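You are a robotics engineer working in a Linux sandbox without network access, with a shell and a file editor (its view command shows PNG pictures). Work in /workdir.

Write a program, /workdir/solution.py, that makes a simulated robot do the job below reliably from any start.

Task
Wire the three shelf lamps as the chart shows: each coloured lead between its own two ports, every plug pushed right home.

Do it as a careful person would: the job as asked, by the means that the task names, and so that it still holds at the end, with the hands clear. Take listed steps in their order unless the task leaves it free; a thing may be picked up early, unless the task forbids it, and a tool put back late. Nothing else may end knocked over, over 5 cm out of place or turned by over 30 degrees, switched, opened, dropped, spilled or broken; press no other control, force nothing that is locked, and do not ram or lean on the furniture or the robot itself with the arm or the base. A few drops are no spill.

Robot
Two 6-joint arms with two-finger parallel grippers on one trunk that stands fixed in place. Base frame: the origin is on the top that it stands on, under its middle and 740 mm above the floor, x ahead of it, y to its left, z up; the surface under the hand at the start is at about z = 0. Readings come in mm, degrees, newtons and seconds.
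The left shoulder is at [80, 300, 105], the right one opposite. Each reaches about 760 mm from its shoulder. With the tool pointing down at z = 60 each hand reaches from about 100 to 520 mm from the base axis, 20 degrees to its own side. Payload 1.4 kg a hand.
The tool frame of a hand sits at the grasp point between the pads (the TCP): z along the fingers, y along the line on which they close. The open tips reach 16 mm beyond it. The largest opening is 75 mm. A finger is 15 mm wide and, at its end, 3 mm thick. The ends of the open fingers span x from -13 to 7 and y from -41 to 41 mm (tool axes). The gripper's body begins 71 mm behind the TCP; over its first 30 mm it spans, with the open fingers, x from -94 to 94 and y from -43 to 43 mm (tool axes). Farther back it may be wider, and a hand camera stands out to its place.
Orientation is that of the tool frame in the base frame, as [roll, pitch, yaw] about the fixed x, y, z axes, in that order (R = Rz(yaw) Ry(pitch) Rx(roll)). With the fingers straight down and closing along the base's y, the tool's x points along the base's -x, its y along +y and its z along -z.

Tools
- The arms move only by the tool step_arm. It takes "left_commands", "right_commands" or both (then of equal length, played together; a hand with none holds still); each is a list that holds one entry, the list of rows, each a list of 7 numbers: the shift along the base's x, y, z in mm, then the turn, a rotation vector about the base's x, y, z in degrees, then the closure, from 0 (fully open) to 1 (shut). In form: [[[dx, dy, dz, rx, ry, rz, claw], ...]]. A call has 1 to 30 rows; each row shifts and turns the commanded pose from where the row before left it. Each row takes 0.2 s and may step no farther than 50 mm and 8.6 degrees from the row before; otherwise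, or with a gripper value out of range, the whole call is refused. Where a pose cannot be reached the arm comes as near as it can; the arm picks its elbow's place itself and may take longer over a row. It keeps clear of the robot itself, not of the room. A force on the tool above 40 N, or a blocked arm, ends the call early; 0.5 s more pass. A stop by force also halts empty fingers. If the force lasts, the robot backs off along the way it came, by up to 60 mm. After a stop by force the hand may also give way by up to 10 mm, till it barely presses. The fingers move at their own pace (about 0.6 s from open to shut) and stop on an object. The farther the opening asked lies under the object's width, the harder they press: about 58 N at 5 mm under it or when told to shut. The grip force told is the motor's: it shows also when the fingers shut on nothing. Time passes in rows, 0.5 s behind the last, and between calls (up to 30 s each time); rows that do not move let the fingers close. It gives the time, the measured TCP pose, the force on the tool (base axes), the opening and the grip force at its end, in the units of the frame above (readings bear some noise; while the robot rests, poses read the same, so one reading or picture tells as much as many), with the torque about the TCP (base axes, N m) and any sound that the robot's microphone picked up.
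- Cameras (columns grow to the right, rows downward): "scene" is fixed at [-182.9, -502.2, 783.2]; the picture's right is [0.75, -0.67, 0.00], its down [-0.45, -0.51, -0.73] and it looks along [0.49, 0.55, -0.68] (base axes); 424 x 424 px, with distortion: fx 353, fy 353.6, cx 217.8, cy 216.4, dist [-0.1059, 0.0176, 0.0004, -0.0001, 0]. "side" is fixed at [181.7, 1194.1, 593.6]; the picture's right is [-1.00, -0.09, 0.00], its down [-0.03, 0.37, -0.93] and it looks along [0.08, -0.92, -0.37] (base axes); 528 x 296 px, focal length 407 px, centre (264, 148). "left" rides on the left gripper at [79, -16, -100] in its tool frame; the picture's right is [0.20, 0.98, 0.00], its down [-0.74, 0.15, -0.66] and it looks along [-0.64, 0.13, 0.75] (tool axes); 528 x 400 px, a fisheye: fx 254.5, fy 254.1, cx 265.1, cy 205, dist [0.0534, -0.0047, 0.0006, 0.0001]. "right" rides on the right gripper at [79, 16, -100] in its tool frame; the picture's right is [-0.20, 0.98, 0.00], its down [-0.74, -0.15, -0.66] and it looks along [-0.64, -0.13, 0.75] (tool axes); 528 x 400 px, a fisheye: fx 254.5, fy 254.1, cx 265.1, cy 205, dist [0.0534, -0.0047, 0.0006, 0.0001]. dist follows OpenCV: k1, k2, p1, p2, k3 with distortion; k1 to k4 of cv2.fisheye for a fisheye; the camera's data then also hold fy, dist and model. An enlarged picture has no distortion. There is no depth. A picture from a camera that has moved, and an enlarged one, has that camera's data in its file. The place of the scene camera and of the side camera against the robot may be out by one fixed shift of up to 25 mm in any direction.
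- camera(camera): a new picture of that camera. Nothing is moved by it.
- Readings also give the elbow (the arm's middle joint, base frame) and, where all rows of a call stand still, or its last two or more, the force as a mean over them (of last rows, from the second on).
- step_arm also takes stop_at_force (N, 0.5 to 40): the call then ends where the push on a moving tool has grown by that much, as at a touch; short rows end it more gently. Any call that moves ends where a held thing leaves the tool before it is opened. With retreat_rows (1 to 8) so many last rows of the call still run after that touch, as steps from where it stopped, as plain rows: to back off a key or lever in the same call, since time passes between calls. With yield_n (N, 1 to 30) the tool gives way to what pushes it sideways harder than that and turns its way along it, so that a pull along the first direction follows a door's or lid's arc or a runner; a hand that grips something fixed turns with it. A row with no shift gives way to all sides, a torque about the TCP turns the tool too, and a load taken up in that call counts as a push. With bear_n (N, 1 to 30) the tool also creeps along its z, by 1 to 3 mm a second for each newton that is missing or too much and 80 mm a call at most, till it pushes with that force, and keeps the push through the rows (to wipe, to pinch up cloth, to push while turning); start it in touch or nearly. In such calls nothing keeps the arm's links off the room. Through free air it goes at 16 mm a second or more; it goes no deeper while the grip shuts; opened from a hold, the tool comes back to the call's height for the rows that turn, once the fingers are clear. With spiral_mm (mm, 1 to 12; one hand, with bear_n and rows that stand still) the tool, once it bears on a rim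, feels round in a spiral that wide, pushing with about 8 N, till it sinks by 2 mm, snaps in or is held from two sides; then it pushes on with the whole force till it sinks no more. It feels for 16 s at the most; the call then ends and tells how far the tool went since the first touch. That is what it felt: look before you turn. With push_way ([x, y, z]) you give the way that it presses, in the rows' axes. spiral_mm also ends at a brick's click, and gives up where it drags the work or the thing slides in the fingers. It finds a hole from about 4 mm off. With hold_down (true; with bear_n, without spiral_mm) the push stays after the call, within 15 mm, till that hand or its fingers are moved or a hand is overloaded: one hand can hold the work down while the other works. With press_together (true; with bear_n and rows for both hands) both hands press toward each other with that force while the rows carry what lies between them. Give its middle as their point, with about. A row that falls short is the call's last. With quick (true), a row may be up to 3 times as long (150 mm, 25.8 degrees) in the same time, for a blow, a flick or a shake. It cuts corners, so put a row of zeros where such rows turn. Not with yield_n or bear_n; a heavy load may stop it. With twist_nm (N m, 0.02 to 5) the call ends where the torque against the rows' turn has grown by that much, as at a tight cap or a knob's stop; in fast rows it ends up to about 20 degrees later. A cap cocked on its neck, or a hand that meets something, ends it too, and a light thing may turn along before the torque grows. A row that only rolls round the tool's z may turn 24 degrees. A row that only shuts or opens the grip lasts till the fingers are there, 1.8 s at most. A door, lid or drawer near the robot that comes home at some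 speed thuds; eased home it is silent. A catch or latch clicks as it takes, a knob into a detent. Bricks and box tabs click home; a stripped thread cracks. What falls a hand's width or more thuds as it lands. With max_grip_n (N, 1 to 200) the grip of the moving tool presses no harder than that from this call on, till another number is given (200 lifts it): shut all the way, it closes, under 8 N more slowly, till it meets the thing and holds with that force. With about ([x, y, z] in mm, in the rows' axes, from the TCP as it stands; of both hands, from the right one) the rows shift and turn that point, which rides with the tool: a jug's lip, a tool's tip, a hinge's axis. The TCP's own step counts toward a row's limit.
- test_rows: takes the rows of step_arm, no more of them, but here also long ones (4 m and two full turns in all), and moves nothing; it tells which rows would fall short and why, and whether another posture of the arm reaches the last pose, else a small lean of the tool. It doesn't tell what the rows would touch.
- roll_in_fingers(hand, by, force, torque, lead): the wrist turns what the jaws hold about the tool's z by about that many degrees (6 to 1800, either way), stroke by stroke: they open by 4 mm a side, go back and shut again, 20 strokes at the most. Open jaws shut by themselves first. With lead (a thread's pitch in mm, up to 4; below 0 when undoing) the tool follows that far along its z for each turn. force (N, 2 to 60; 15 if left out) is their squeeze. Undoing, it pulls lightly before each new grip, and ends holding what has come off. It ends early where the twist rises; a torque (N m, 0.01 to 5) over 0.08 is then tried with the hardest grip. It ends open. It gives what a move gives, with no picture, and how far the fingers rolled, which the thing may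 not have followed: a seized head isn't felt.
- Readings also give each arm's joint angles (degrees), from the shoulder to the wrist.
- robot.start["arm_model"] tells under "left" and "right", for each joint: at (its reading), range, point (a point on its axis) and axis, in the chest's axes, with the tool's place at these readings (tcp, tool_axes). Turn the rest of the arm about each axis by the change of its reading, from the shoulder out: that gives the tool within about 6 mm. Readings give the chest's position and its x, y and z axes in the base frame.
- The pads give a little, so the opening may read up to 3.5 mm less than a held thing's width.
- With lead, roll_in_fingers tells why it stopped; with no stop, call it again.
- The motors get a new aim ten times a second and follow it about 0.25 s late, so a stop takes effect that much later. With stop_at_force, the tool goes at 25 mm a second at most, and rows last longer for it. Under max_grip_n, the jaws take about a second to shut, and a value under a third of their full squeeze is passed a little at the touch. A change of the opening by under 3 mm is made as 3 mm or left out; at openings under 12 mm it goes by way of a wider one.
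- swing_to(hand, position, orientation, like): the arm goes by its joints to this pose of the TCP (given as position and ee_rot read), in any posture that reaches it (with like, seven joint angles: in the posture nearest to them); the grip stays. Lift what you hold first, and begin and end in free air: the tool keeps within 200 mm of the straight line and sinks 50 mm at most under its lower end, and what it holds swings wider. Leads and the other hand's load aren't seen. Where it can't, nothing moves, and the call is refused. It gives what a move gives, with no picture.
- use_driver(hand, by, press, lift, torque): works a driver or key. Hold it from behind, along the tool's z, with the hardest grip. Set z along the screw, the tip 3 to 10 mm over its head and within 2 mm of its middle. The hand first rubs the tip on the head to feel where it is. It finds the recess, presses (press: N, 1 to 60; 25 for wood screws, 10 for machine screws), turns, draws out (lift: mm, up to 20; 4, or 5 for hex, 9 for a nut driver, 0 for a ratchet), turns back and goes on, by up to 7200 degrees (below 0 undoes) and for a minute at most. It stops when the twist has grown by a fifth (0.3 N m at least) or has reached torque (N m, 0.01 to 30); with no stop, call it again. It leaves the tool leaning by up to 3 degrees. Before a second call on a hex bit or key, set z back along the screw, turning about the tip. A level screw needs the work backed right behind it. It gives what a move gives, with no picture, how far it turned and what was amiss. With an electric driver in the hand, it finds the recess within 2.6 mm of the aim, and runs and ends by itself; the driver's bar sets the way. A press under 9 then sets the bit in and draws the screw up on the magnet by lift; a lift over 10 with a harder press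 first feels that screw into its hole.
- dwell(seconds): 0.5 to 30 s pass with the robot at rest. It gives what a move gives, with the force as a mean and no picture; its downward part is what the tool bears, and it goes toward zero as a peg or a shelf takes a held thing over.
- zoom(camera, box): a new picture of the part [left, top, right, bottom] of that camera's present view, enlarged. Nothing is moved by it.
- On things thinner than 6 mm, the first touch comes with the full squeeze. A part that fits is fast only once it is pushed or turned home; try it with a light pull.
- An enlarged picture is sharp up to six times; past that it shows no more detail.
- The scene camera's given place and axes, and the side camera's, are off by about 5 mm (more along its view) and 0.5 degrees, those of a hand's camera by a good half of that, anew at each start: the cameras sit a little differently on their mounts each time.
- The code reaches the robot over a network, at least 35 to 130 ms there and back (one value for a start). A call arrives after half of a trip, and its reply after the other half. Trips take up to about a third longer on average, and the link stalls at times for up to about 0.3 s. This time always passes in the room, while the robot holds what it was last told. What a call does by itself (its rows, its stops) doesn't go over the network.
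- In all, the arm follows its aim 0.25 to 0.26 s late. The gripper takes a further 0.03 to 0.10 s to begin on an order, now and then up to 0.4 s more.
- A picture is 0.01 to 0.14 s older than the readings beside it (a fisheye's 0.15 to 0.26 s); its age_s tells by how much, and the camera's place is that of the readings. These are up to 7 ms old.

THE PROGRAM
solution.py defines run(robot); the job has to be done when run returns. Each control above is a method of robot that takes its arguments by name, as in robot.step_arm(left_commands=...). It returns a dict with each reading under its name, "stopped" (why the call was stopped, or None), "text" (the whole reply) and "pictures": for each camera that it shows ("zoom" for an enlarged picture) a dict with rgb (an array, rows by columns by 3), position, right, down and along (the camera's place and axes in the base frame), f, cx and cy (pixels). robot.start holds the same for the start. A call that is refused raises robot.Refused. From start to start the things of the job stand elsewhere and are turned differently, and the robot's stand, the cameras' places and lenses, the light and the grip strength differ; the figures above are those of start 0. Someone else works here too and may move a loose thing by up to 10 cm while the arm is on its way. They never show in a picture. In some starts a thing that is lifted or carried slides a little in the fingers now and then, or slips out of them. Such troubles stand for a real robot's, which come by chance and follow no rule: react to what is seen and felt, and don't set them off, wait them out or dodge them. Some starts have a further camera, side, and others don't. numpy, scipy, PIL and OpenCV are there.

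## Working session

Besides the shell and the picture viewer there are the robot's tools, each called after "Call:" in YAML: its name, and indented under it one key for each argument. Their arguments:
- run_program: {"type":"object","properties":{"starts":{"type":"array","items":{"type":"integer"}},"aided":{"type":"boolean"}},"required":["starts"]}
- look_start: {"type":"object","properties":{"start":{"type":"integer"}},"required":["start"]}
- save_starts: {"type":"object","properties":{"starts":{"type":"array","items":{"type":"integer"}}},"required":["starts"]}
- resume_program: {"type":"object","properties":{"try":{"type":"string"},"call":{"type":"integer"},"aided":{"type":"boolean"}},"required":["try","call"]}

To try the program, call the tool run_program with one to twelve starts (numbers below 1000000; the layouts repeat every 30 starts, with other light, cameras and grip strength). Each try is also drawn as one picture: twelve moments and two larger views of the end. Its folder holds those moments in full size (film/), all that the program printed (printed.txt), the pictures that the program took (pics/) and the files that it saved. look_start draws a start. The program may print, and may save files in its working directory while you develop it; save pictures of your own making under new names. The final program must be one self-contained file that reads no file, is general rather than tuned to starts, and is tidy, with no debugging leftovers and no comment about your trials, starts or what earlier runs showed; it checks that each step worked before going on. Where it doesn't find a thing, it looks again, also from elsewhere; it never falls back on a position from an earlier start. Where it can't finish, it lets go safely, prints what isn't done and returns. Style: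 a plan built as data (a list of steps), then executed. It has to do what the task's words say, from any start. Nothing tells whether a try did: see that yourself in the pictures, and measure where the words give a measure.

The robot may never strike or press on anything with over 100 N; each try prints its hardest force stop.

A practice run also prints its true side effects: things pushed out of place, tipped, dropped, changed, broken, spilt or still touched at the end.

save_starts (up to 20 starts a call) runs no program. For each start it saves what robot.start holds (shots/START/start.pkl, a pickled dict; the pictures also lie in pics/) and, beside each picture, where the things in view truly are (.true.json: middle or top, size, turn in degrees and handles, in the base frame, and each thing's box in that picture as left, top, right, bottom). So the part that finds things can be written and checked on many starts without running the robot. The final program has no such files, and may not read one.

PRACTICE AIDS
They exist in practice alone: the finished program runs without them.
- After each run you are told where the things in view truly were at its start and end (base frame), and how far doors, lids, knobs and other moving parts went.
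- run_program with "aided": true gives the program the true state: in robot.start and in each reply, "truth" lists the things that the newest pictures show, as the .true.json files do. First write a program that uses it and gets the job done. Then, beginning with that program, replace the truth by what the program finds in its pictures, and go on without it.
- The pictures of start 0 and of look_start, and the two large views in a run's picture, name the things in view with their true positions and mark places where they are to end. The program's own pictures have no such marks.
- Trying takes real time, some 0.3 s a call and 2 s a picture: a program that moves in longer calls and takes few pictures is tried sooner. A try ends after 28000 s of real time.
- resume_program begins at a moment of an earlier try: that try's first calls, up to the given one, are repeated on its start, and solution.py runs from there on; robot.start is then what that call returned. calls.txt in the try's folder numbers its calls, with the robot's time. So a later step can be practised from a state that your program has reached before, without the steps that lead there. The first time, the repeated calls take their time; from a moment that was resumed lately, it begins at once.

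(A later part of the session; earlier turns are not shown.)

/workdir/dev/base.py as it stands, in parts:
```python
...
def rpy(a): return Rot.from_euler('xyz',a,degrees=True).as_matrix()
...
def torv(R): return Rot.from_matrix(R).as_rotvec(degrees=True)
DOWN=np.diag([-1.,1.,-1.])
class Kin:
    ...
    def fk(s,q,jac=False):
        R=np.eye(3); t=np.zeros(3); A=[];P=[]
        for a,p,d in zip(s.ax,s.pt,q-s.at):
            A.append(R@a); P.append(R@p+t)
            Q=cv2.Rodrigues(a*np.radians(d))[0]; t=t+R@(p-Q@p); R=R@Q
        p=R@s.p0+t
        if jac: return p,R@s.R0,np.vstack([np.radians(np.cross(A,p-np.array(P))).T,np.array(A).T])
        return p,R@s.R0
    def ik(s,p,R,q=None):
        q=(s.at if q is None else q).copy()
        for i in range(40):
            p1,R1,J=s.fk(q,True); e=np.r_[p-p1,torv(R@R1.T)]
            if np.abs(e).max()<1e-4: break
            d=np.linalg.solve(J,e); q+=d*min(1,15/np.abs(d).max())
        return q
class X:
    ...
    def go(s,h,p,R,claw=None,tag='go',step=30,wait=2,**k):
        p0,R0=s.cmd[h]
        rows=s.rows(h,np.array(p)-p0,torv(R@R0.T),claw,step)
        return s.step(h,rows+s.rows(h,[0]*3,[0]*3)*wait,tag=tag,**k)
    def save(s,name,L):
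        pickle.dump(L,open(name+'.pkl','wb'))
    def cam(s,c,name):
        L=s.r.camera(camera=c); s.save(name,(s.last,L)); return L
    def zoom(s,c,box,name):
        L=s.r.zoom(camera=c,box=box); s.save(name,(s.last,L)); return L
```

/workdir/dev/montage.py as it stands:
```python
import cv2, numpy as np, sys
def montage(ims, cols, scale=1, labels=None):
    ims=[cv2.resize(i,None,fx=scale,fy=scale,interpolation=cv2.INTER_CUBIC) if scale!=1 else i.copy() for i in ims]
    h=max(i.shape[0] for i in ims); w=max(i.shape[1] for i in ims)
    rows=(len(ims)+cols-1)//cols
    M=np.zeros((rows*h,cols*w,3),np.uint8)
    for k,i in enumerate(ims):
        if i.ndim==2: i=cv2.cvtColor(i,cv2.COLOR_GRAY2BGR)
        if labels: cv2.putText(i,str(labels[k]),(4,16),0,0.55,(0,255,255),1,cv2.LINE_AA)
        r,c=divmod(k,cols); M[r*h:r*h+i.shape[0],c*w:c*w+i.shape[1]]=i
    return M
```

View /workdir/dev/v.png

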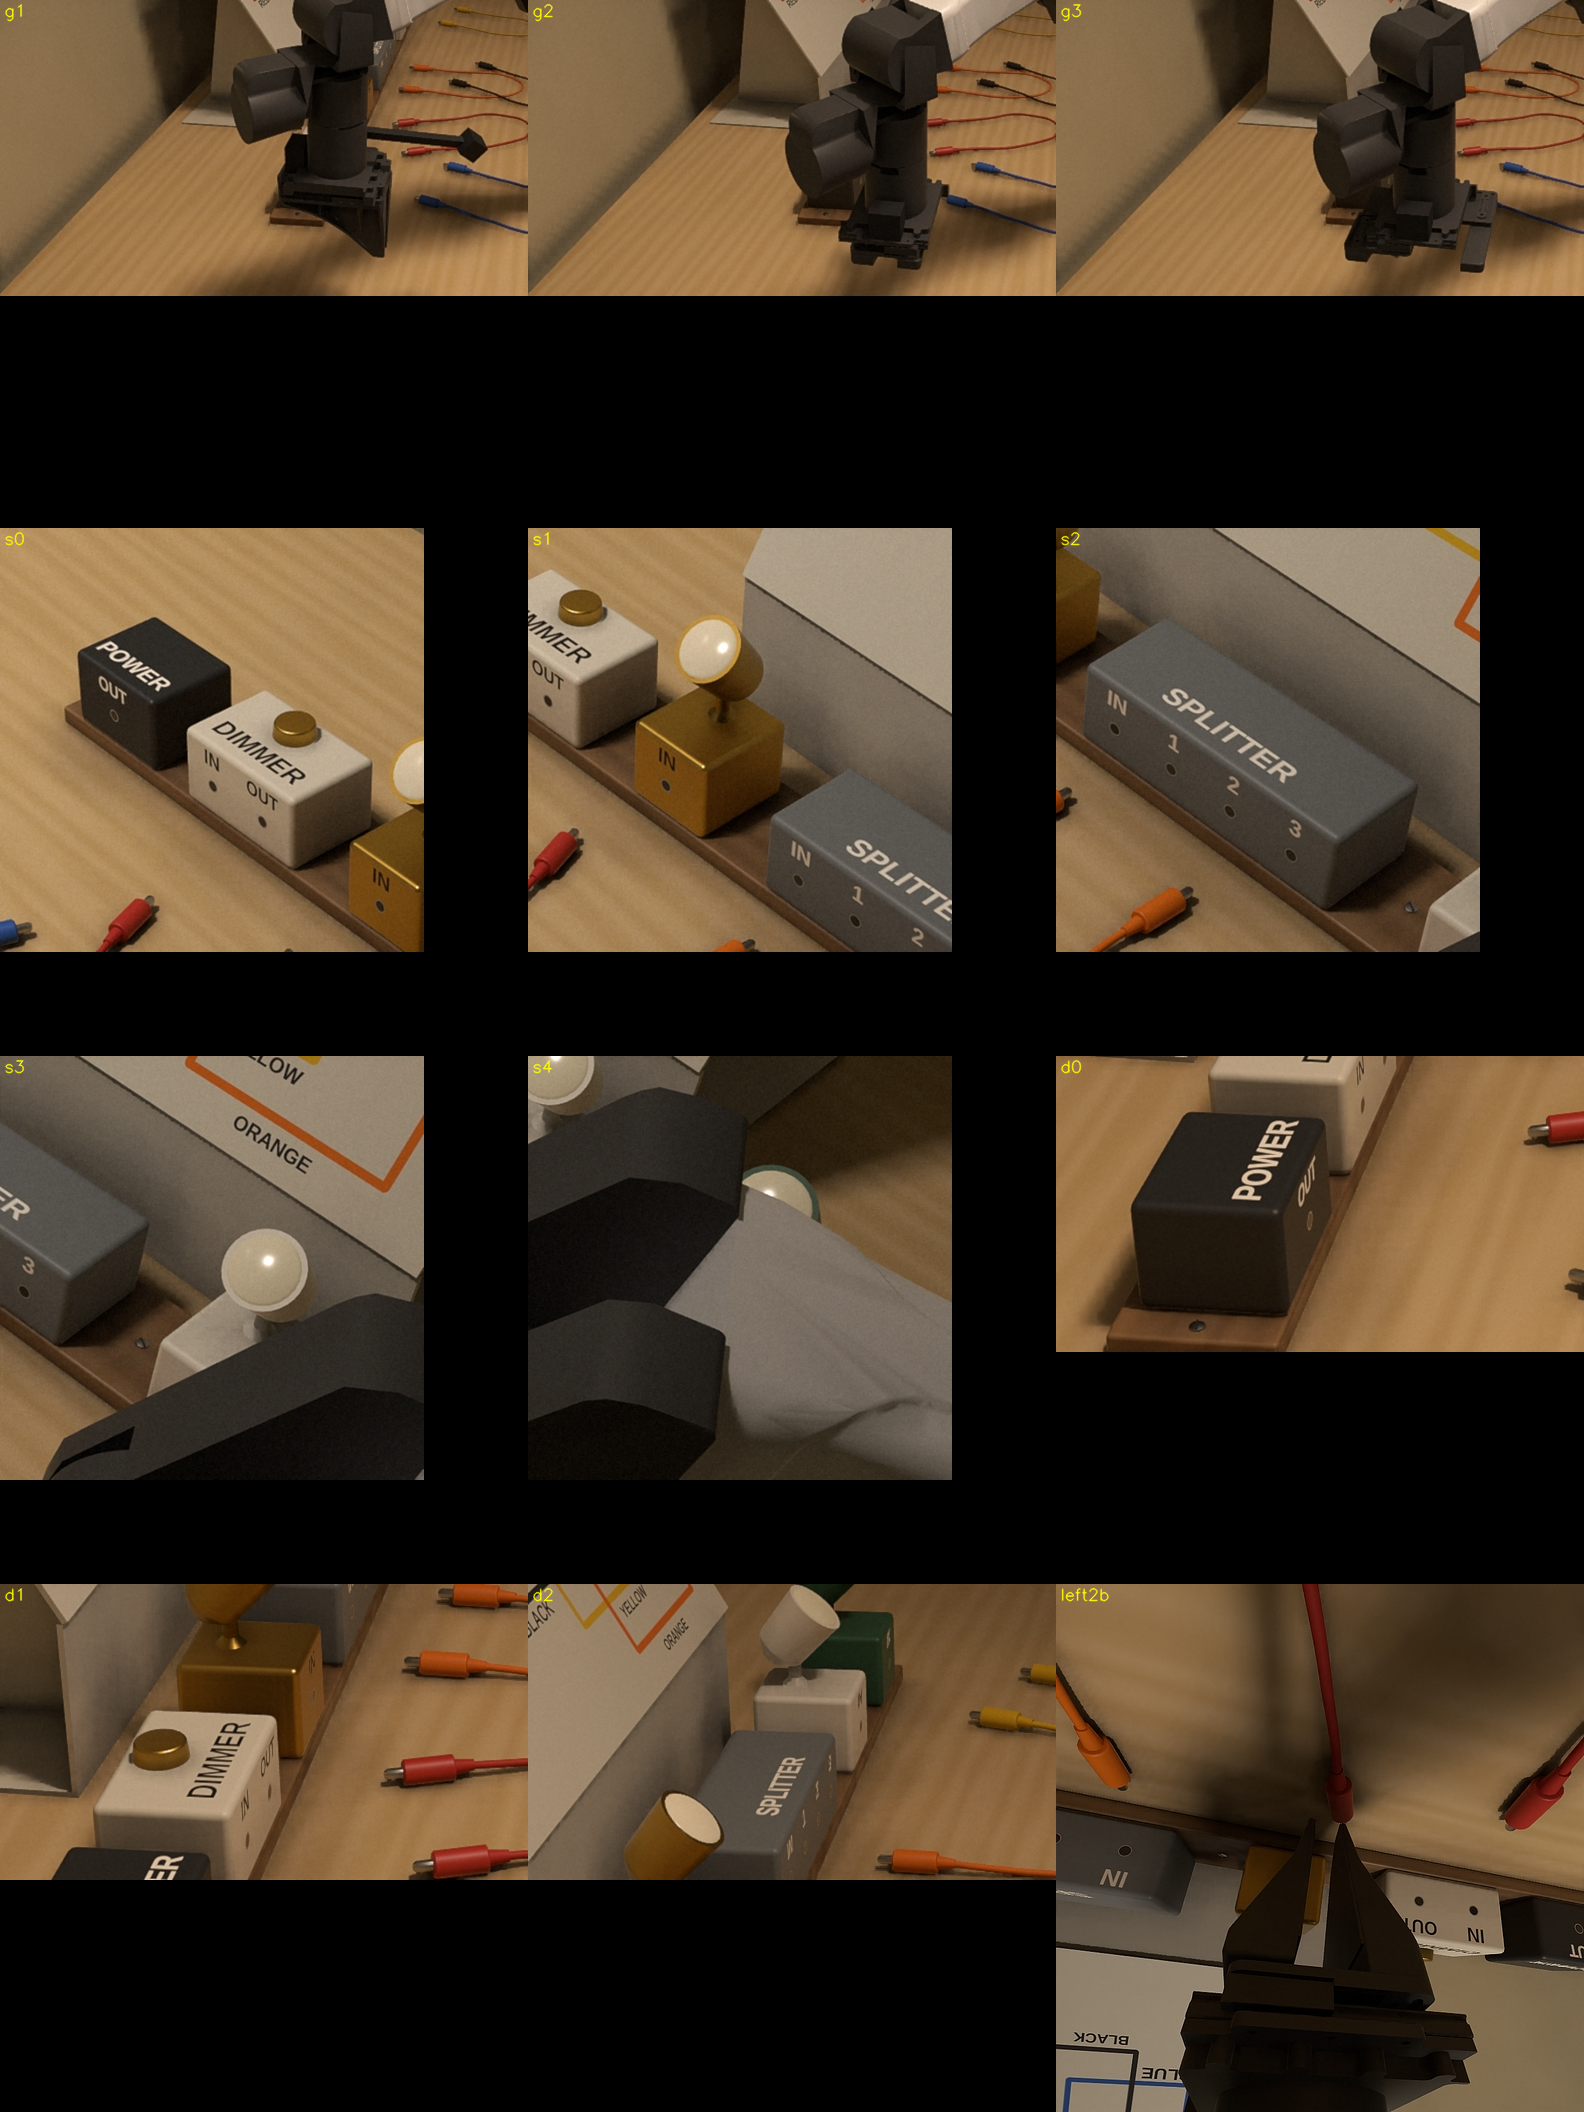

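```bash
cd /workdir; cat > dev/tri.py <<'E'
import sys; sys.path.insert(0,'dev')
from base import *
np.set_printoptions(precision=1,suppress=True,linewidth=200)
d='runs/008_start0'
def P(n): return list(pickle.load(open(f'{d}/{n}.pkl','rb'))[1]['pictures'].values())[0]
def ray(n,u,v):
    p=P(n); r=p['right']*(u-p['cx'])/p['f']+p['down']*(v-p['cy'])/p['f']+p['along']; return p['position'],r/np.linalg.norm(r)
def tri(*o):
    A=0;b=0
    for k in o:
        c,r=ray(*k); M=np.eye(3)-np.outer(r,r); A=A+M; b=b+M@c
    x=np.linalg.solve(A,b); return x,[np.linalg.norm(np.cross(x-ray(*k)[0],ray(*k)[1])).round(1) for k in o]
print('pow',tri(('s0',114,188),('d0',254,164)))
print('din',tri(('s0',213,258),('d0',307,49),('d1',248,256)))
print('dout',tri(('s0',263,293),('d1',269,208)))
print('brass',tri(('s0',380,378),('d1',313,111)))
print('pow top front left',tri(('s0',78,118),('d0',230,156)))
print('pow top back left',tri(('s0',155,89),('d0',76,152)))
print('pow top back right',tri(('s0',231,140),('d0',128,57)))
print('pow top front right',tri(('s0',153,175),('d0',269,64)))
print('plank front left top',tri(('s0',65,180),('d0',228,288)))
print('red tip',tri(('s0',153,371),('d1',414,281)),'true',np.array([349,230,7])+23*np.array([np.cos(.33),np.sin(.33),0]))
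print('red tip',tri(('s1',49,303),('d1',385,189)),'true',np.array([378,145,7])+23*np.array([np.cos(.33),np.sin(.33),0]))
print('brass face centre',tri(('s1',181,122),('d2',165,235)))
print('brass face top',tri(('s1',190,88),('d2',146,208)))
print('white face centre',tri(('s3',265,214),('d2',286,24)))
print('white face top',tri(('s3',265,174),('d2',268,1)))
def atz(n,u,v,z):
    c,r=ray(n,u,v); return c+r*(z-c[2])/r[2]
z=tri(('s0',213,258),('d0',307,49),('d1',248,256))[0][2]
for k in [('s0',114,188),('s0',213,258),('s0',263,293),('s0',380,378),('s2',59,200),('s2',115,241),('s2',174,283),('s2',235,327)]: print(atz(*k,z))
E
python3 dev/tri.py
cat > dev/an1.py <<'E'
import sys; sys.path.insert(0,'dev')
from base import *
d=sys.argv[1]
st=pickle.load(open(d+'/start.pkl','rb')); log=pickle.load(open(d+'/log.pkl','rb'))
np.set_printoptions(precision=2,suppress=True,linewidth=200)
K={h:Kin(st,h) for h in('left','right')}
prev={}
D={h:[] for h in K}
for h,tag,c,L in log:
    q=np.array(L[h+'_joint angles'])[[0,1,3,4,5,6]]
    p,R=K[h].fk(q)
    qm=K[h].ik(np.array(L[h+'_position']),rpy(L[h+'_ee_rot']),q); qc=K[h].ik(*c,q)
    if h in prev: D[h].append((p-L[h+'_position'],torv(R@rpy(L[h+'_ee_rot']).T),qc-qm,qm-prev[h][0],qc-prev[h][1],qc-prev[h][0]))
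    prev[h]=qm,qc
for h in D:
    A=np.array([np.concatenate(k) for k in D[h]])
    print(h,'fk err',A[:,:6].mean(0),A[:,:6].std(0))
    for j in range(6):
        e=A[:,6+j]; m=A[:,12+j]; w=A[:,24+j]
        print(' j',j+1,'lag up %.2f+-%.2f down %.2f+-%.2f'%(e[m>.25].mean(),e[m>.25].std(),e[m<-.25].mean(),e[m<-.25].std()))
        if h=='left':
            o=np.argsort(w); o=o[np.abs(w[o])<2.5][::2]
            print('    ',' '.join('%.2f>%.2f'%(w[k],m[k]) for k in o))
E
python3 dev/an1.py runs/008_start0
```

```text
pow (array([429.3, 370.2,  47.8]), [np.float64(0.8), np.float64(0.8)])
din (array([429.5, 276.8,  47.7]), [np.float64(1.0), np.float64(0.5), np.float64(0.5)])
dout (array([429.7, 232.9,  47.4]), [np.float64(0.8), np.float64(0.8)])
brass (array([429.2, 134.3,  47.3]), [np.float64(1.6), np.float64(1.6)])
pow top front left (array([430. , 406.5,  76.8]), [np.float64(2.1), np.float64(2.1)])
pow top back left (array([490.4, 406.3,  73.7]), [np.float64(0.1), np.float64(0.1)])
pow top back right (array([491.2, 333.3,  73.1]), [np.float64(0.9), np.float64(0.9)])
pow top front right (array([431.3, 333.9,  74. ]), [np.float64(0.2), np.float64(0.2)])
plank front left top (array([428.7, 422.8,  25.7]), [np.float64(0.5), np.float64(0.5)])
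red tip (array([360. , 246.7,  20.3]), [np.float64(1.3), np.float64(1.3)]) true [370.8 237.5   7. ]
red tip (array([388.9, 161.3,  20. ]), [np.float64(1.5), np.float64(1.5)]) true [399.8 152.5   7. ]
brass face centre (array([455.9, 133.1, 123.9]), [np.float64(0.6), np.float64(0.6)])
brass face top (array([464.1, 136.1, 139.5]), [np.float64(0.1), np.float64(0.1)])
white face centre (array([ 455.4, -192.7,  123.4]), [np.float64(2.0), np.float64(2.0)])
white face top (array([ 463.1, -184.5,  139.3]), [np.float64(3.7), np.float64(3.7)])
[428.5 369.9  47.7]
[428.2 276.4  47.7]
[428.3 232.2  47.7]
[426.8 133.3  47.7]
[426.5  32.9  47.7]
[425.7  -7.4  47.7]
[425.5 -47.6  47.7]
[425.  -87.8  47.7]
left fk err [-0.06  0.12 -0.    0.    0.    0.01] [0.24 0.23 0.26 0.05 0.05 0.05]
 j 1 lag up 0.25+-0.18 down -0.35+-0.25
     -1.91>-1.87 -1.74>-1.46 -1.58>-1.28 -1.41>-0.78 -1.10>-0.87 -0.93>-0.54 -0.84>-0.44 -0.78>-0.28 -0.71>-0.24 -0.64>-0.09 -0.56>-0.16 -0.34>-0.16 -0.28>-0.04 -0.14>-0.02 -0.07>-0.08 -0.04>-0.18 0.05>0.01 0.07>-0.09 0.16>0.02 0.22>0.08 0.31>0.10 0.36>0.26 0.45>0.12 0.62>0.29 0.78>0.40 0.96>0.33 1.28>0.97 1.41>1.48 1.62>1.29 2.03>1.80
 j 2 lag up 0.97+-0.90 down -0.64+-1.05
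     -2.22>-0.49 -1.77>-0.10 -1.71>-0.03 -1.55>0.02 -1.51>-0.14 -1.45>-0.18 -1.34>-0.12 -1.09>-0.11 -1.01>-0.13 -0.92>-0.03 -0.86>-0.08 -0.84>0.02 -0.73>0.04 -0.63>-0.13 -0.52>-0.02 -0.40>-0.03 -0.14>0.00 -0.13>-0.05 -0.10>-0.00 -0.04>0.04 0.09>0.12 0.31>0.10 0.45>-0.03 0.47>0.04 0.60>0.08 0.75>-0.10 0.84>0.02 0.94>0.11
 j 3 lag up 0.24+-0.83 down -1.03+-0.86
     -2.19>-0.99 -2.05>-0.78 -1.68>-0.47 -1.24>0.02 -0.82>0.08 -0.73>-0.07 -0.64>-0.19 -0.56>-0.07 -0.52>-0.12 -0.42>0.05 -0.37>0.05 -0.33>0.05 -0.31>0.10 -0.22>-0.05 -0.06>0.02 -0.03>-0.00 -0.02>0.02 0.08>-0.30 0.09>-1.38 0.26>0.01 0.33>0.09 0.42>0.07 0.58>0.07 0.61>0.07 0.71>-0.01 0.73>0.08 0.98>0.12 1.30>0.38 1.47>0.17
 j 4 lag up 1.05+-0.46 down -1.26+-0.71
     -2.42>-1.32 -2.10>-0.66 -1.85>-0.12 -1.65>-0.22 -1.53>-0.05 -1.14>-0.04 -0.98>-0.23 -0.90>-0.01 -0.79>-0.01 -0.70>-0.10 -0.51>0.01 -0.38>-0.01 0.18>-0.65 0.29>0.02 0.69>1.38 0.96>0.15 1.19>0.16 1.30>0.10 1.89>0.72 1.98>1.22 2.24>1.06 2.47>1.27
 j 5 lag up 0.70+-0.30 down -0.84+-0.37
     -2.26>-1.19 -2.06>-0.96 -1.66>-0.77 -1.47>-0.75 -1.41>-0.44 -1.19>-0.30 -0.88>-0.19 -0.60>-0.21 -0.56>-0.17 -0.50>0.03 -0.34>-0.11 -0.25>-0.18 -0.09>0.07 0.07>0.36 0.09>0.08 0.19>0.13 0.28>-0.14 0.38>-0.05 0.42>-0.22 0.70>0.32 0.84>0.37 0.94>0.20 1.08>0.40 1.13>0.32 1.25>0.41 1.35>0.45 1.46>0.76 1.88>1.05
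 j 6 lag up 0.69+-0.21 down -1.01+-0.23
     -2.38>-1.47 -1.75>-0.49 -1.35>-0.23 -1.07>-0.07 -0.86>-0.02 -0.71>-0.05 -0.33>-0.03 -0.29>-0.00 -0.21>-0.17 -0.10>-0.14 0.16>-0.08 0.20>-0.05 0.29>0.13 0.44>0.06 0.54>0.11 0.58>-0.02 0.72>0.05 0.89>0.46 0.93>-0.10 0.97>0.41 1.11>0.43 1.26>0.60 1.48>1.08 1.66>1.02 1.77>0.83 1.89>1.00 2.05>1.11 2.34>1.12
right fk err [-0.04  0.05  0.03  0.   -0.   -0.01] [0.22 0.24 0.22 0.04 0.05 0.05]
 j 1 lag up 0.27+-0.19 down -0.36+-0.16
 j 2 lag up 0.99+-0.42 down -0.64+-0.62
 j 3 lag up 0.47+-0.70 down -1.26+-0.52
 j 4 lag up 1.22+-0.35 down -0.88+-0.76
 j 5 lag up 0.93+-0.34 down -0.84+-0.45
 j 6 lag up 0.68+-0.26 down -0.88+-0.34
```

```bash
cd /workdir; python3 -c "
import sys; sys.path.insert(0,'dev')
from montage import *
ks=list(range(1,30,2))+[2]
ims=[cv2.imread(f'shots/{k}/pics/000_{\"left\" if (k//2)%2 else \"right\"}.png')[:300,50:480] for k in ks]
cv2.imwrite('dev/v.png',montage(ims,4,1,ks))
import pickle,numpy as np
for k in range(0,30,3):
    d=pickle.load(open(f'shots/{k}/start.pkl','rb'))
    from base import *
    for h in ('left','right'):
        p=d['pictures'][h]; R=rpy(d[h+'_ee_rot']); 
        print(k,h,p['rgb'].shape,p['f'],p['fy'],p['cx'],p['cy'],p['dist'],(R.T@(p['position']-d[h+'_position'])).round(1),(R.T@p['along']).round(3),(R.T@p['right']).round(3))
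"
```

```text
0 left (400, 528, 3) 254.5 254.1 265.1 205.0 [ 0.0534 -0.0047  0.0006  0.0001] [ 79.  -15.9 -99.8] [-0.643  0.133  0.754] [0.204 0.979 0.001]
0 right (400, 528, 3) 254.5 254.1 265.1 205.0 [ 0.0534 -0.0047  0.0006  0.0001] [  78.2   15.8 -100.2] [-0.643 -0.134  0.754] [-0.203  0.979  0.   ]
3 left (400, 528, 3) 254.5 254.1 265.1 205.0 [ 0.0534 -0.0047  0.0006  0.0001] [  79.4  -17.1 -100.2] [-0.641  0.134  0.756] [0.205 0.979 0.001]
3 right (400, 528, 3) 254.5 254.1 265.1 205.0 [ 0.0534 -0.0047  0.0006  0.0001] [  78.6   17.1 -100.1] [-0.642 -0.134  0.755] [-0.203  0.979  0.001]
6 left (400, 528, 3) 254.5 254.1 265.1 205.0 [ 0.0534 -0.0047  0.0006  0.0001] [  78.9  -17.  -100. ] [-0.643  0.133  0.754] [0.203 0.979 0.001]
6 right (400, 528, 3) 254.5 254.1 265.1 205.0 [ 0.0534 -0.0047  0.0006  0.0001] [  78.5   17.4 -100.3] [-0.643 -0.135  0.754] [-0.204  0.979  0.001]
9 left (400, 528, 3) 254.5 254.1 265.1 205.0 [ 0.0534 -0.0047  0.0006  0.0001] [  77.7  -16.3 -100.5] [-0.643  0.132  0.755] [0.202 0.979 0.001]
9 right (400, 528, 3) 254.5 254.1 265.1 205.0 [ 0.0534 -0.0047  0.0006  0.0001] [  79.1   15.7 -100.5] [-0.642 -0.133  0.755] [-0.203  0.979  0.   ]
12 left (400, 528, 3) 254.5 254.1 265.1 205.0 [ 0.0534 -0.0047  0.0006  0.0001] [  79.2  -16.8 -100.2] [-0.645  0.133  0.753] [0.202 0.979 0.001]
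12 right (400, 528, 3) 254.5 254.1 265.1 205.0 [ 0.0534 -0.0047  0.0006  0.0001] [  78.9   17.  -100.2] [-0.645 -0.134  0.753] [-0.202  0.979  0.   ]
15 left (400, 528, 3) 254.5 254.1 265.1 205.0 [ 0.0534 -0.0047  0.0006  0.0001] [  78.   -17.  -100.1] [-0.643  0.134  0.754] [ 0.203  0.979 -0.001]
15 right (400, 528, 3) 254.5 254.1 265.1 205.0 [ 0.0534 -0.0047  0.0006  0.0001] [  79.3   16.4 -100.1] [-0.643 -0.133  0.755] [-0.203  0.979 -0.001]
18 left (400, 528, 3) 254.5 254.1 265.1 205.0 [ 0.0534 -0.0047  0.0006  0.0001] [  78.3  -16.6 -100.1] [-0.642  0.134  0.755] [ 0.204  0.979 -0.001]
18 right (400, 528, 3) 254.5 254.1 265.1 205.0 [ 0.0534 -0.0047  0.0006  0.0001] [  79.5   15.9 -100.1] [-0.642 -0.132  0.755] [-0.203  0.979 -0.   ]
21 left (400, 528, 3) 254.5 254.1 265.1 205.0 [ 0.0534 -0.0047  0.0006  0.0001] [ 78.3 -16.8 -99.9] [-0.644  0.134  0.753] [ 0.203  0.979 -0.   ]
21 right (400, 528, 3) 254.5 254.1 265.1 205.0 [ 0.0534 -0.0047  0.0006  0.0001] [  79.4   16.1 -100.2] [-0.644 -0.133  0.754] [-0.203  0.979 -0.   ]
24 left (400, 528, 3) 254.5 254.1 265.1 205.0 [ 0.0534 -0.0047  0.0006  0.0001] [  78.1  -16.  -100.4] [-0.644  0.133  0.753] [0.204 0.979 0.002]
24 right (400, 528, 3) 254.5 254.1 265.1 205.0 [ 0.0534 -0.0047  0.0006  0.0001] [  79.2   15.6 -100.5] [-0.645 -0.133  0.753] [-0.202  0.979  0.   ]
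27 left (400, 528, 3) 254.5 254.1 265.1 205.0 [ 0.0534 -0.0047  0.0006  0.0001] [  77.5  -15.9 -100.2] [-0.642  0.132  0.755] [0.203 0.979 0.001]
27 right (400, 528, 3) 254.5 254.1 265.1 205.0 [ 0.0534 -0.0047  0.0006  0.0001] [  79.7   15.7 -100.4] [-0.643 -0.133  0.754] [-0.203  0.979  0.   ]
```

View /workdir/dev/v.png

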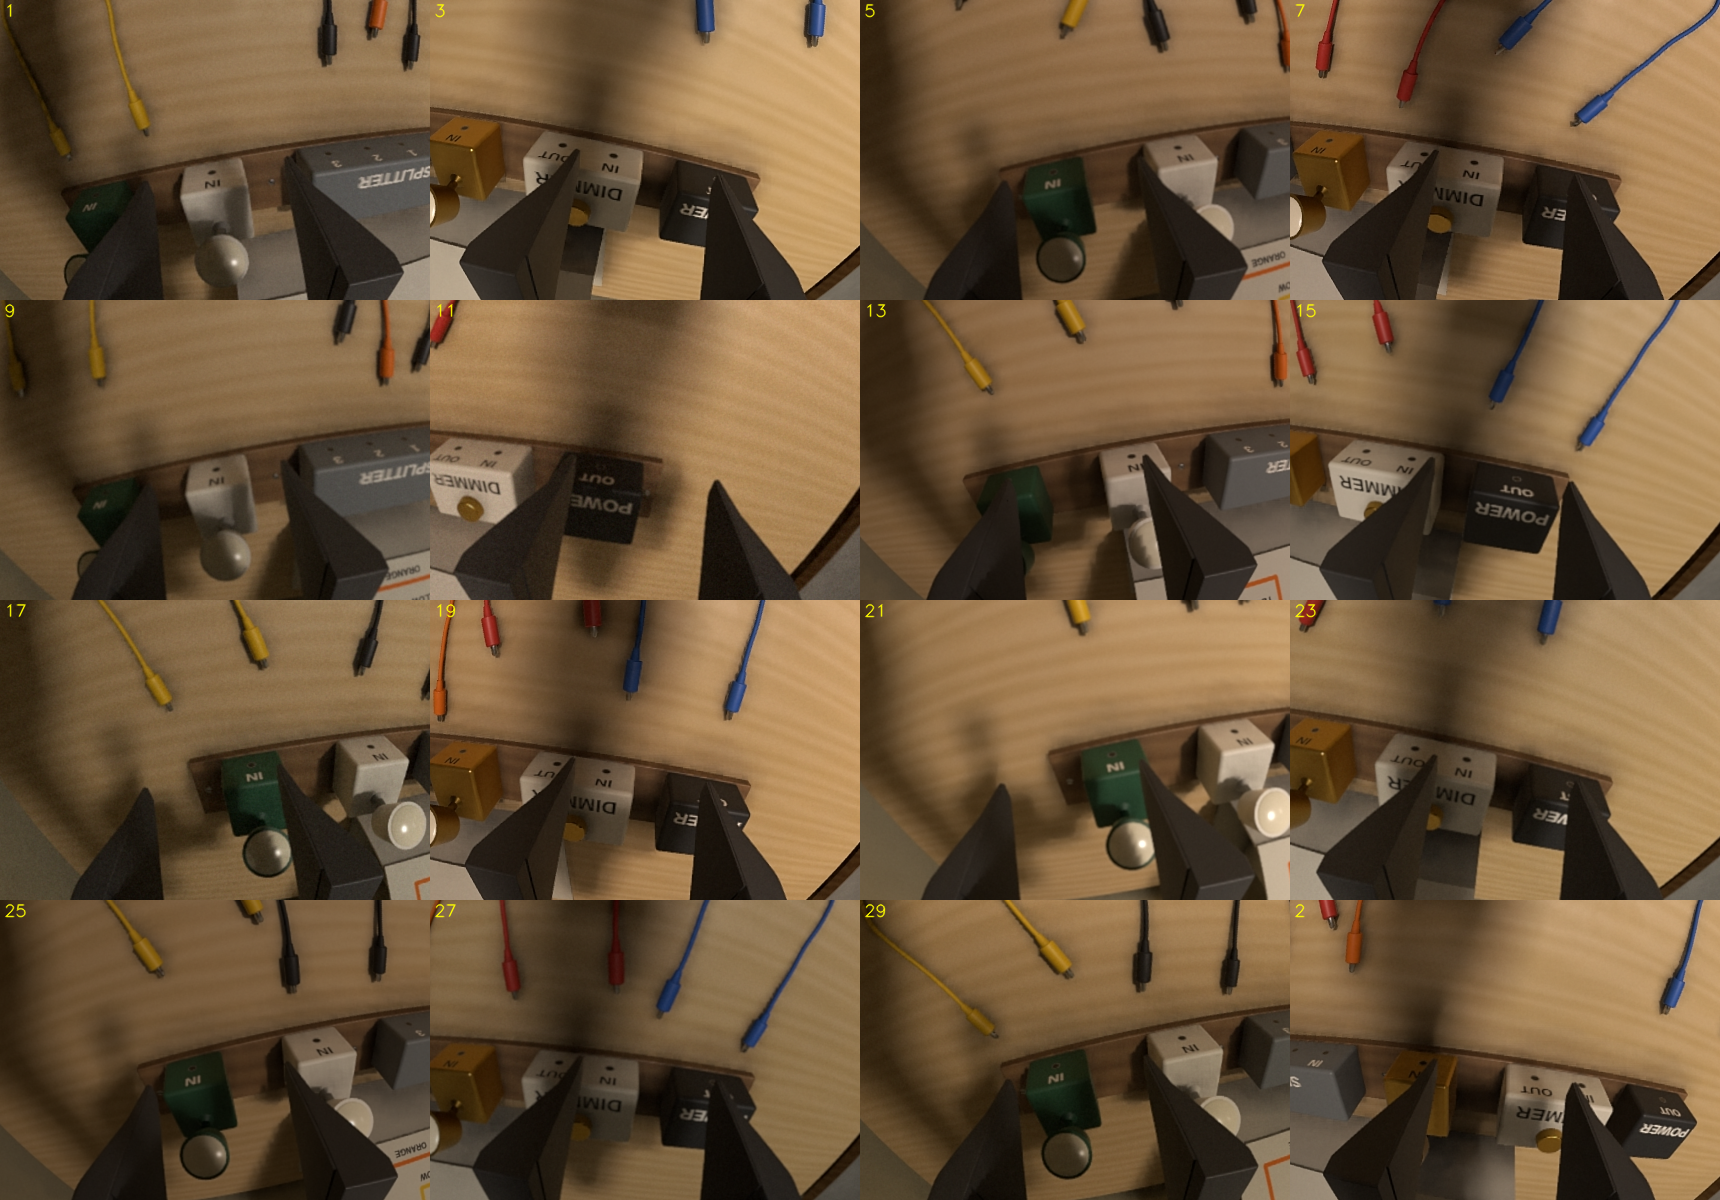

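```bash
cd /workdir; cat > dev/vis.py <<'E'
import numpy as np, cv2, pickle, glob
from scipy.spatial.transform import Rotation as Rot
def rv(v): return Rot.from_rotvec(np.asarray(v,float),degrees=True).as_matrix()
def unit(v): return v/np.linalg.norm(v,axis=-1,keepdims=True)
class View:
    def __init__(s,p):
        s.rgb=p['rgb']; s.f=np.array([p['f'],p.get('fy',p['f'])]); s.c=np.array([p['cx'],p['cy']])
        s.model=p.get('model'); s.k=p.get('dist')
        U,_,V=np.linalg.svd(np.column_stack([p['right'],p['down'],p['along']])); s.R=U@V; s.p=np.array(p['position'],float)
        s.img=s.rgb.astype(np.float32)
    def pix(s,C):
        if s.model=='fisheye':
            r=np.hypot(C[...,0],C[...,1])+1e-9; t=np.arctan2(r,C[...,2]); t2=t*t
            m=C[...,:2]*(t*(1+t2*(s.k[0]+t2*(s.k[1]+t2*(s.k[2]+t2*s.k[3]))))/r)[...,None]
        else:
            m=C[...,:2]/np.maximum(C[...,2:],1e-3)
            if s.model=='radial':
                r2=(m*m).sum(-1,keepdims=True); m=m*(1+r2*(s.k[0]+r2*s.k[1]))
        return m*s.f+s.c-0.5
    def project(s,P,pose=None):
        R,p=pose or (s.R,s.p)
        return s.pix((P-p)@R)
    def sample(s,uv,img=None):
        img=s.img if img is None else img
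        u=uv.reshape(-1,uv.shape[-2],2).astype(np.float32)
        o=cv2.remap(img,u[...,0],u[...,1],cv2.INTER_LINEAR,borderMode=cv2.BORDER_REPLICATE)
        return o.reshape(uv.shape[:-1]+img.shape[2:])
def load(d,n):
    last,L=pickle.load(open(f'{d}/{n}.pkl','rb')); v=View(list(L['pictures'].values())[0]); v.last=last; v.truth=L.get('truth'); return v
E
cat > dev/rect.py <<'E'
import sys; sys.path.insert(0,'dev')
from vis import *
d='runs/008_start0'
O=np.array([426.7,32.9,13.2]); B=rv([0,0,-0.45])
def grid(im,y0,z1,k):
    for y in range(-400,420,10):
        u=int((y0-y)*k)
        cv2.line(im,(u,0),(u,6 if y%50 else 12),(0,255,255),1)
        if y%50==0: cv2.putText(im,str(y),(u-12,24),0,.4,(0,255,255),1)
    for z in range(-20,140,10):
        v=int((z1-z)*k); cv2.line(im,(0,v),(8,v),(0,255,255),1); cv2.putText(im,str(z),(10,v+4),0,.35,(0,255,255),1)
    return im
out=[]
k=3
for plane in ('front','top'):
    Y,Z=np.meshgrid(400-np.arange(1700)/k,80-np.arange(270)/k)
    P=np.stack([0*Y,Y,Z],-1) if plane=='front' else np.stack([Z,Y,0*Y+61],-1)
    im=np.zeros(P.shape,np.uint8)
    for n in ('s3','s2','s1','s0'):
        v=load(d,n); uv=v.project(P@B.T+O); ok=(uv>0).all(-1)&(uv<423).all(-1)
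        im[ok]=v.sample(uv)[ok]
    out.append(grid(im[...,::-1].copy(),400,80,k))
cv2.imwrite('dev/v.png',np.vstack(out))
E
python3 dev/rect.py
```

```text
(no output)
```

View /workdir/dev/v.png

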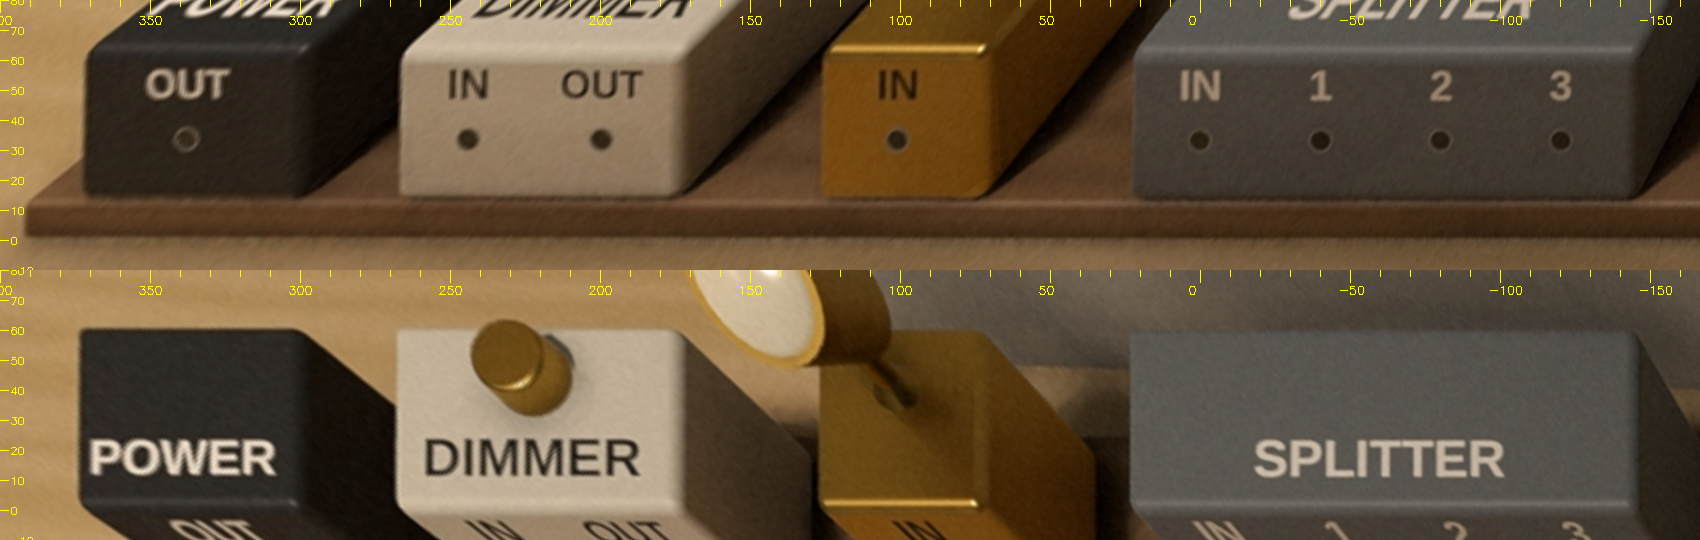

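```bash
cd /workdir; cat > dev/bm.py <<'E'
import sys; sys.path.insert(0,'/workdir/dev')
from vis import *
from scipy.optimize import least_squares
G0=dict(c0=337.5,c1=221.5,c2=100.5,c3=-60,c4=-221,c5=-325,w0=36,w1=46,w2=26,w3=84,w4=26,w5=26,top=62,base=12,depth=60,r=3,pz=34,px=-3,pl=391,pr=-370,pb=66,dp=22,sp=40,prad=1.5)
def boxes(G):
    B=[(np.array([0,G[f'c{i}']-G[f'w{i}'],G['base']]),np.array([G['depth'],G[f'c{i}']+G[f'w{i}'],G['top']]),G['r']) for i in range(6)]
    B.append((np.array([G['px'],G['pr'],0]),np.array([G['pb'],G['pl'],G['base']]),G['prad']))
    return B
def ports(G):
    y=[G['c0'],G['c1']+G['dp'],G['c1']-G['dp'],G['c2']]+[G['c3']+G['sp']*k for k in(1.5,.5,-.5,-1.5)]+[G['c4'],G['c5']]
    return np.array([[0,k,G['pz']] for k in y])
def edge_index(G,step=4):
    out=[]
    for b,(lo,hi,r) in enumerate(boxes(G)):
        for ax in range(3):
            o=[k for k in range(3) if k!=ax]; n=max(1,int((hi[ax]-lo[ax]-2*r-2)/step))
            for s1 in(-1,1):
                for s2 in(-1,1):
                    for t in (np.arange(n)+.5)/n:
                        s=np.zeros(3); s[o[0]]=s1; s[o[1]]=s2; f=s.copy(); f[ax]=(2*t-1)*.94
                        out.append((b,ax,*s,*f))
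    return np.array(out)
def sil(G,E,cam):
    B=boxes(G); lo=np.array([b[0] for b in B]); hi=np.array([b[1] for b in B]); r=np.array([b[2] for b in B])
    b=E[:,0].astype(int); D=np.eye(3)[E[:,1].astype(int)]; S=E[:,2:5]
    P=(lo+hi)[b]/2+E[:,5:8]*((hi-lo)[b]/2-r[b,None])
    n=unit(np.cross(D,P-cam)); n*=np.sign((n*S).sum(1))[:,None]
    ok=(n*S>=-1e-9).all(1)
    return P+n*r[b,None],D,n,ok
def hidden(G,P,cam,own):
    h=np.zeros(len(P),bool)
    for k,(lo,hi,r) in enumerate(boxes(G)):
        d=P-cam; t1=(lo+.8-cam)/d; t2=(hi-.8-cam)/d
        a=np.minimum(t1,t2).max(1); z=np.maximum(t1,t2).min(1)
        h|=(a<z)&(a<1)&(own!=k)
    return h
def grip_mask(v,hand):
    # rough: dark blob connected to bottom middle
    return None
def search(v,uv,n,L,img):
    t=np.stack([-n[:,1],n[:,0]],1); s=np.arange(-L-1,L+1.01,.5)
    pr=sum(v.sample(uv[:,None]+s[None,:,None]*n[:,None]+k*t[:,None],img) for k in(-2,-1,0,1,2))/5
    g=np.linalg.norm(pr[:,2:]-pr[:,:-2],axis=-1); s=s[1:-1]
    w=g*np.exp(-.5*(s/L)**2); k=np.clip(w.argmax(1),1,len(s)-2); i=np.arange(len(k))
    a,b,c=g[i,k-1],g[i,k],g[i,k+1]
    ok=(b>=a)&(b>=c)
    return s[k]+.5*np.clip(.5*(a-c)/(a-2*b+c-1e-9),-1,1),b*ok
def find_port(v,pose,P,L):
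    k=.25; m=int((L+6)/k); Y,Z=np.meshgrid(np.arange(-m,m+1)*k,np.arange(-m,m+1)*k)
    Q=P+np.stack([0*Y,Y,Z],-1); uv=v.project(Q,pose); h,w=v.img.shape[:2]
    if uv[m,m].min()<8 or uv[m,m,0]>w-9 or uv[m,m,1]>h-9: return None
    I=v.sample(uv,v.lum); r=np.hypot(*np.meshgrid(np.arange(-22,23)*k,np.arange(-22,23)*k))
    best=None
    for T in (np.clip((r-3.0)/.8,-.5,.5), np.exp(-.5*((r-3.3)/.45)**2)-.3*(r<2.8)):
        C=cv2.matchTemplate(I,T.astype(np.float32),cv2.TM_CCOEFF_NORMED); _,mx,_,(a,b)=cv2.minMaxLoc(C)
        if 0<a<C.shape[1]-1 and 0<b<C.shape[0]-1 and (best is None or mx>best[0]):
            f=lambda l,c,r:.5*(l-r)/(l-2*c+r)
            best=mx,P+k*np.array([0,a+f(*C[b,a-1:a+2])+22-m,b+f(*C[b-1:b+2,a])+22-m])
    if best and best[0]>.7: return v.project(best[1],pose),best[0]
def prep(v):
    v.sq=cv2.GaussianBlur(np.sqrt(v.img+4),(0,0),.8); v.lum=cv2.GaussianBlur(v.img.mean(2),(0,0),.5)
def measure(v,G,E,pose,L,Lp):
    P,D,n3,ok=sil(G,E,pose[1]); ok&=~hidden(G,P,pose[1],E[:,0])
    uv=v.project(P,pose); h,w=v.img.shape[:2]
    ok&=(uv>L+3).all(1)&(uv[:,0]<w-L-4)&(uv[:,1]<h-L-4)&(((P-pose[1])@pose[0])[:,2]>10)
    if v.mask is not None: ok&=v.sample(uv[None],v.mask)[0]<.01
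    i=np.flatnonzero(ok); t=unit(v.project(P[i]+D[i]*.1,pose)-uv[i]); n=np.stack([t[:,1],-t[:,0]],1)
    s,g=search(v,uv[i],n,L,v.sq); k=g>.35
    pp=[]
    for j,Q in enumerate(ports(G)):
        u=v.project(Q,pose)
        if v.mask is not None and v.sample(u[None,None],v.mask)[0,0]>.01: continue
        f=find_port(v,pose,Q,Lp)
        if f: pp.append((j,*f[0]))
    return i[k],(uv[i]+s[:,None]*n)[k],n[k],np.array(pp).reshape(-1,3)
def resid(v,G,E,pose,M):
    i,uv,n,pp=M
    P=sil(G,E[i],pose[1])[0]
    e=((v.project(P,pose)-uv)*n).sum(1)
    q=(v.project(ports(G)[pp[:,0].astype(int)],pose)-pp[:,1:]).ravel()
    return e,q
def bump(pose,x): return pose[0]@rv(x[:3]),pose[1]+x[3:]
def fit(v,G,E,pose,Ls=(12,8,5,3,2)):
    for L in Ls:
        M=measure(v,G,E,pose,L,max(2,L*.7))
        def f(x):
            e,q=resid(v,G,E,bump(pose,x),M); return np.r_[e,q,q,q,q,q,q,x[:3]*.1,x[3:]*.03]
        pose=bump(pose,least_squares(f,np.zeros(6),loss='cauchy',f_scale=L/5).x)
    return pose,M
def draw(v,G,E,pose,M=None,sc=1):
    im=cv2.resize(v.rgb[...,::-1],None,fx=sc,fy=sc,interpolation=cv2.INTER_CUBIC).copy()
    P,D,n3,ok=sil(G,E,pose[1]); ok&=~hidden(G,P,pose[1],E[:,0])
    pt=lambda u:tuple(np.clip((u+.5)*sc*16-8,-1e6,1e6).astype(int))
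    for u in v.project(P[ok],pose): cv2.circle(im,pt(u),12,(0,255,0),-1,cv2.LINE_AA,4)
    for u in v.project(ports(G),pose): cv2.circle(im,pt(u),16,(255,0,255),-1,cv2.LINE_AA,4)
    if M:
        for u in M[3][:,1:]: cv2.circle(im,pt(u),130*sc,(0,255,255),1,cv2.LINE_AA,4)
    return im
E
cat > dev/f1.py <<'E'
import sys; sys.path.insert(0,'dev')
from bm import *
from montage import montage
d='runs/008_start0'
O=np.array([438,24,0]); B=rv([0,0,-0.45])
G=dict(G0);E=edge_index(G)
ims=[];names=[f'left{i}c' for i in (0,2,4)]+[f'right{i}c' for i in (0,2,4)]+['left1b','right0b','right1b']
for n in names:
    v=load(d,n); prep(v); v.mask=None
    pose=(B.T@v.R,B.T@(v.p-O))
    ims.append(draw(v,G,E,pose)[:400])
cv2.imwrite('dev/v.png',montage(ims,3,1,names))
E
python3 dev/f1.py
```

```text
(no output)
```

View /workdir/dev/v.png

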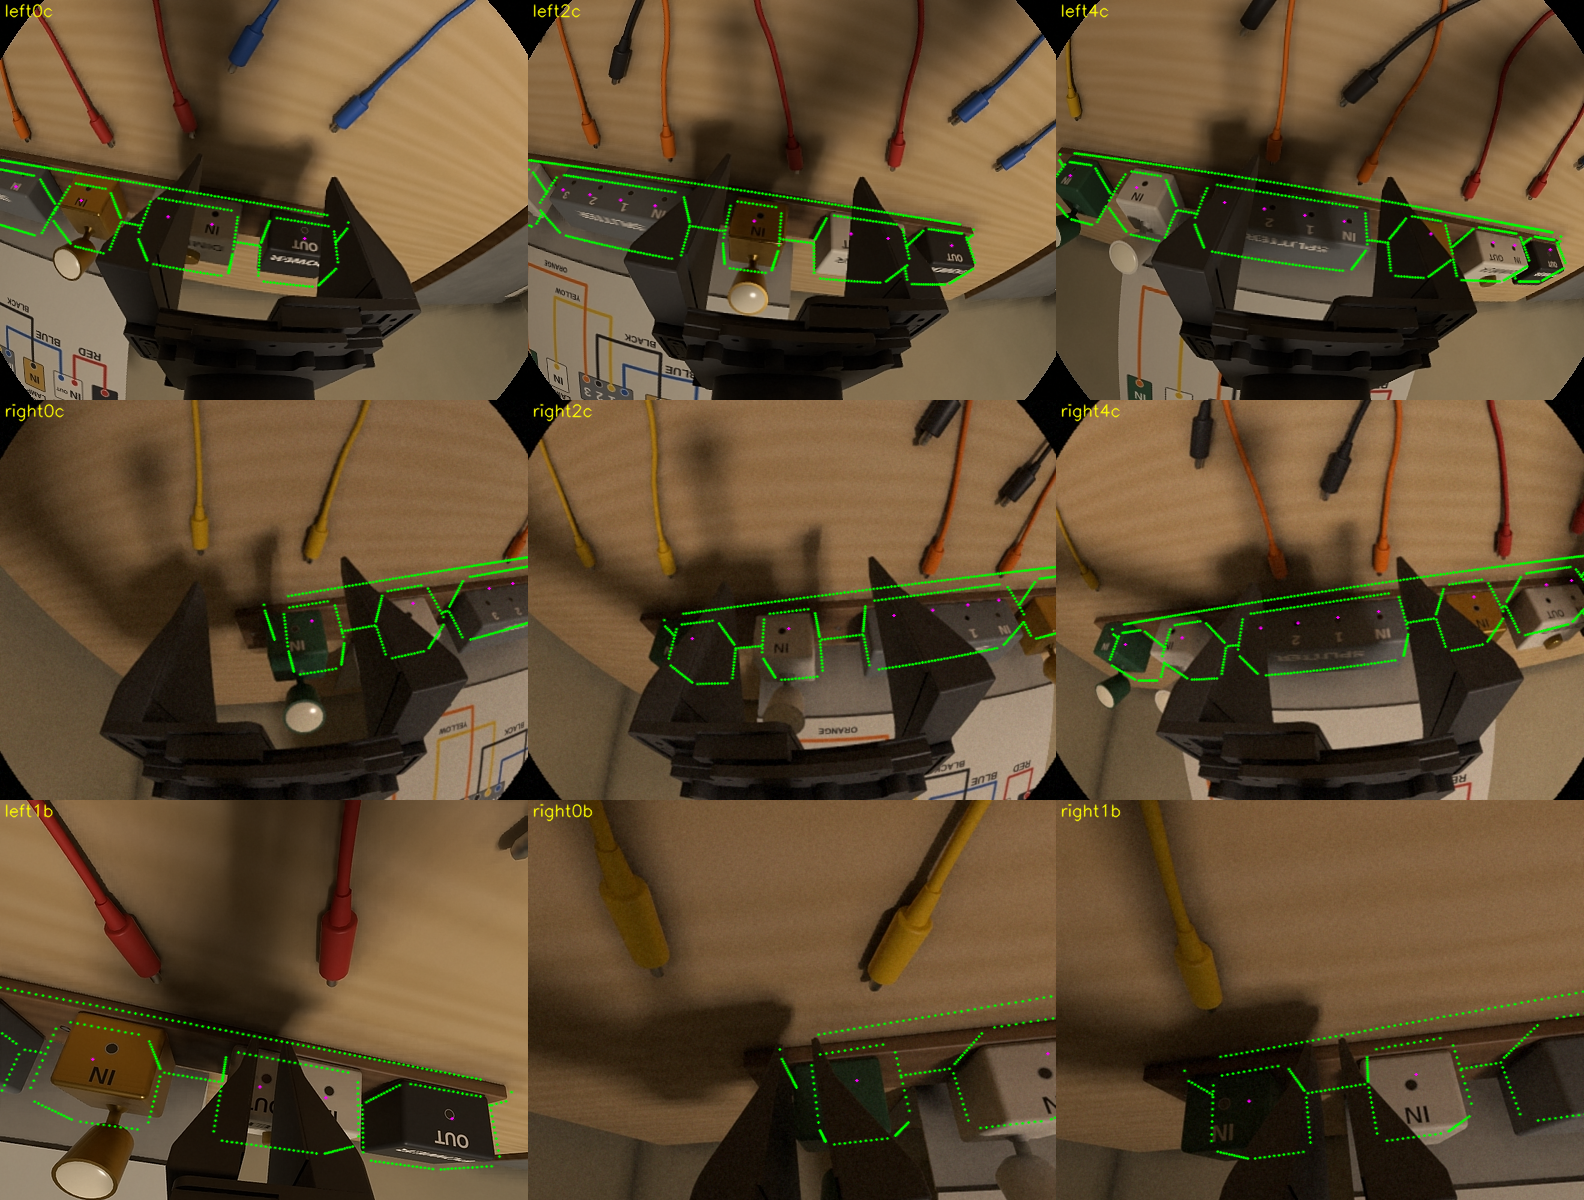

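```bash
cd /workdir; cat dev/base.py > solution.py; cat >> solution.py <<'E'
def run(robot):
    x=X(robot); x.save('start',robot.start)
    for h,sg in (('left',1),('right',-1)):
        x.go(h,[330,sg*300,130],DOWN)
        x.go(h,[200,sg*560,110],rv([0,0,sg*70])@rv([0,15,0])@DOWN)
        for i,c in enumerate((0,.6,.84,1)):
            x.go(h,*x.cmd[h],c,wait=5)
            x.cam(h,f'{h}{i}a')
            x.zoom(h,[174,120,354,300],f'{h}{i}b')
            if i>1: x.zoom(h,[229,140,299,210],f'{h}{i}c')
E
```

```text
(no output)
```

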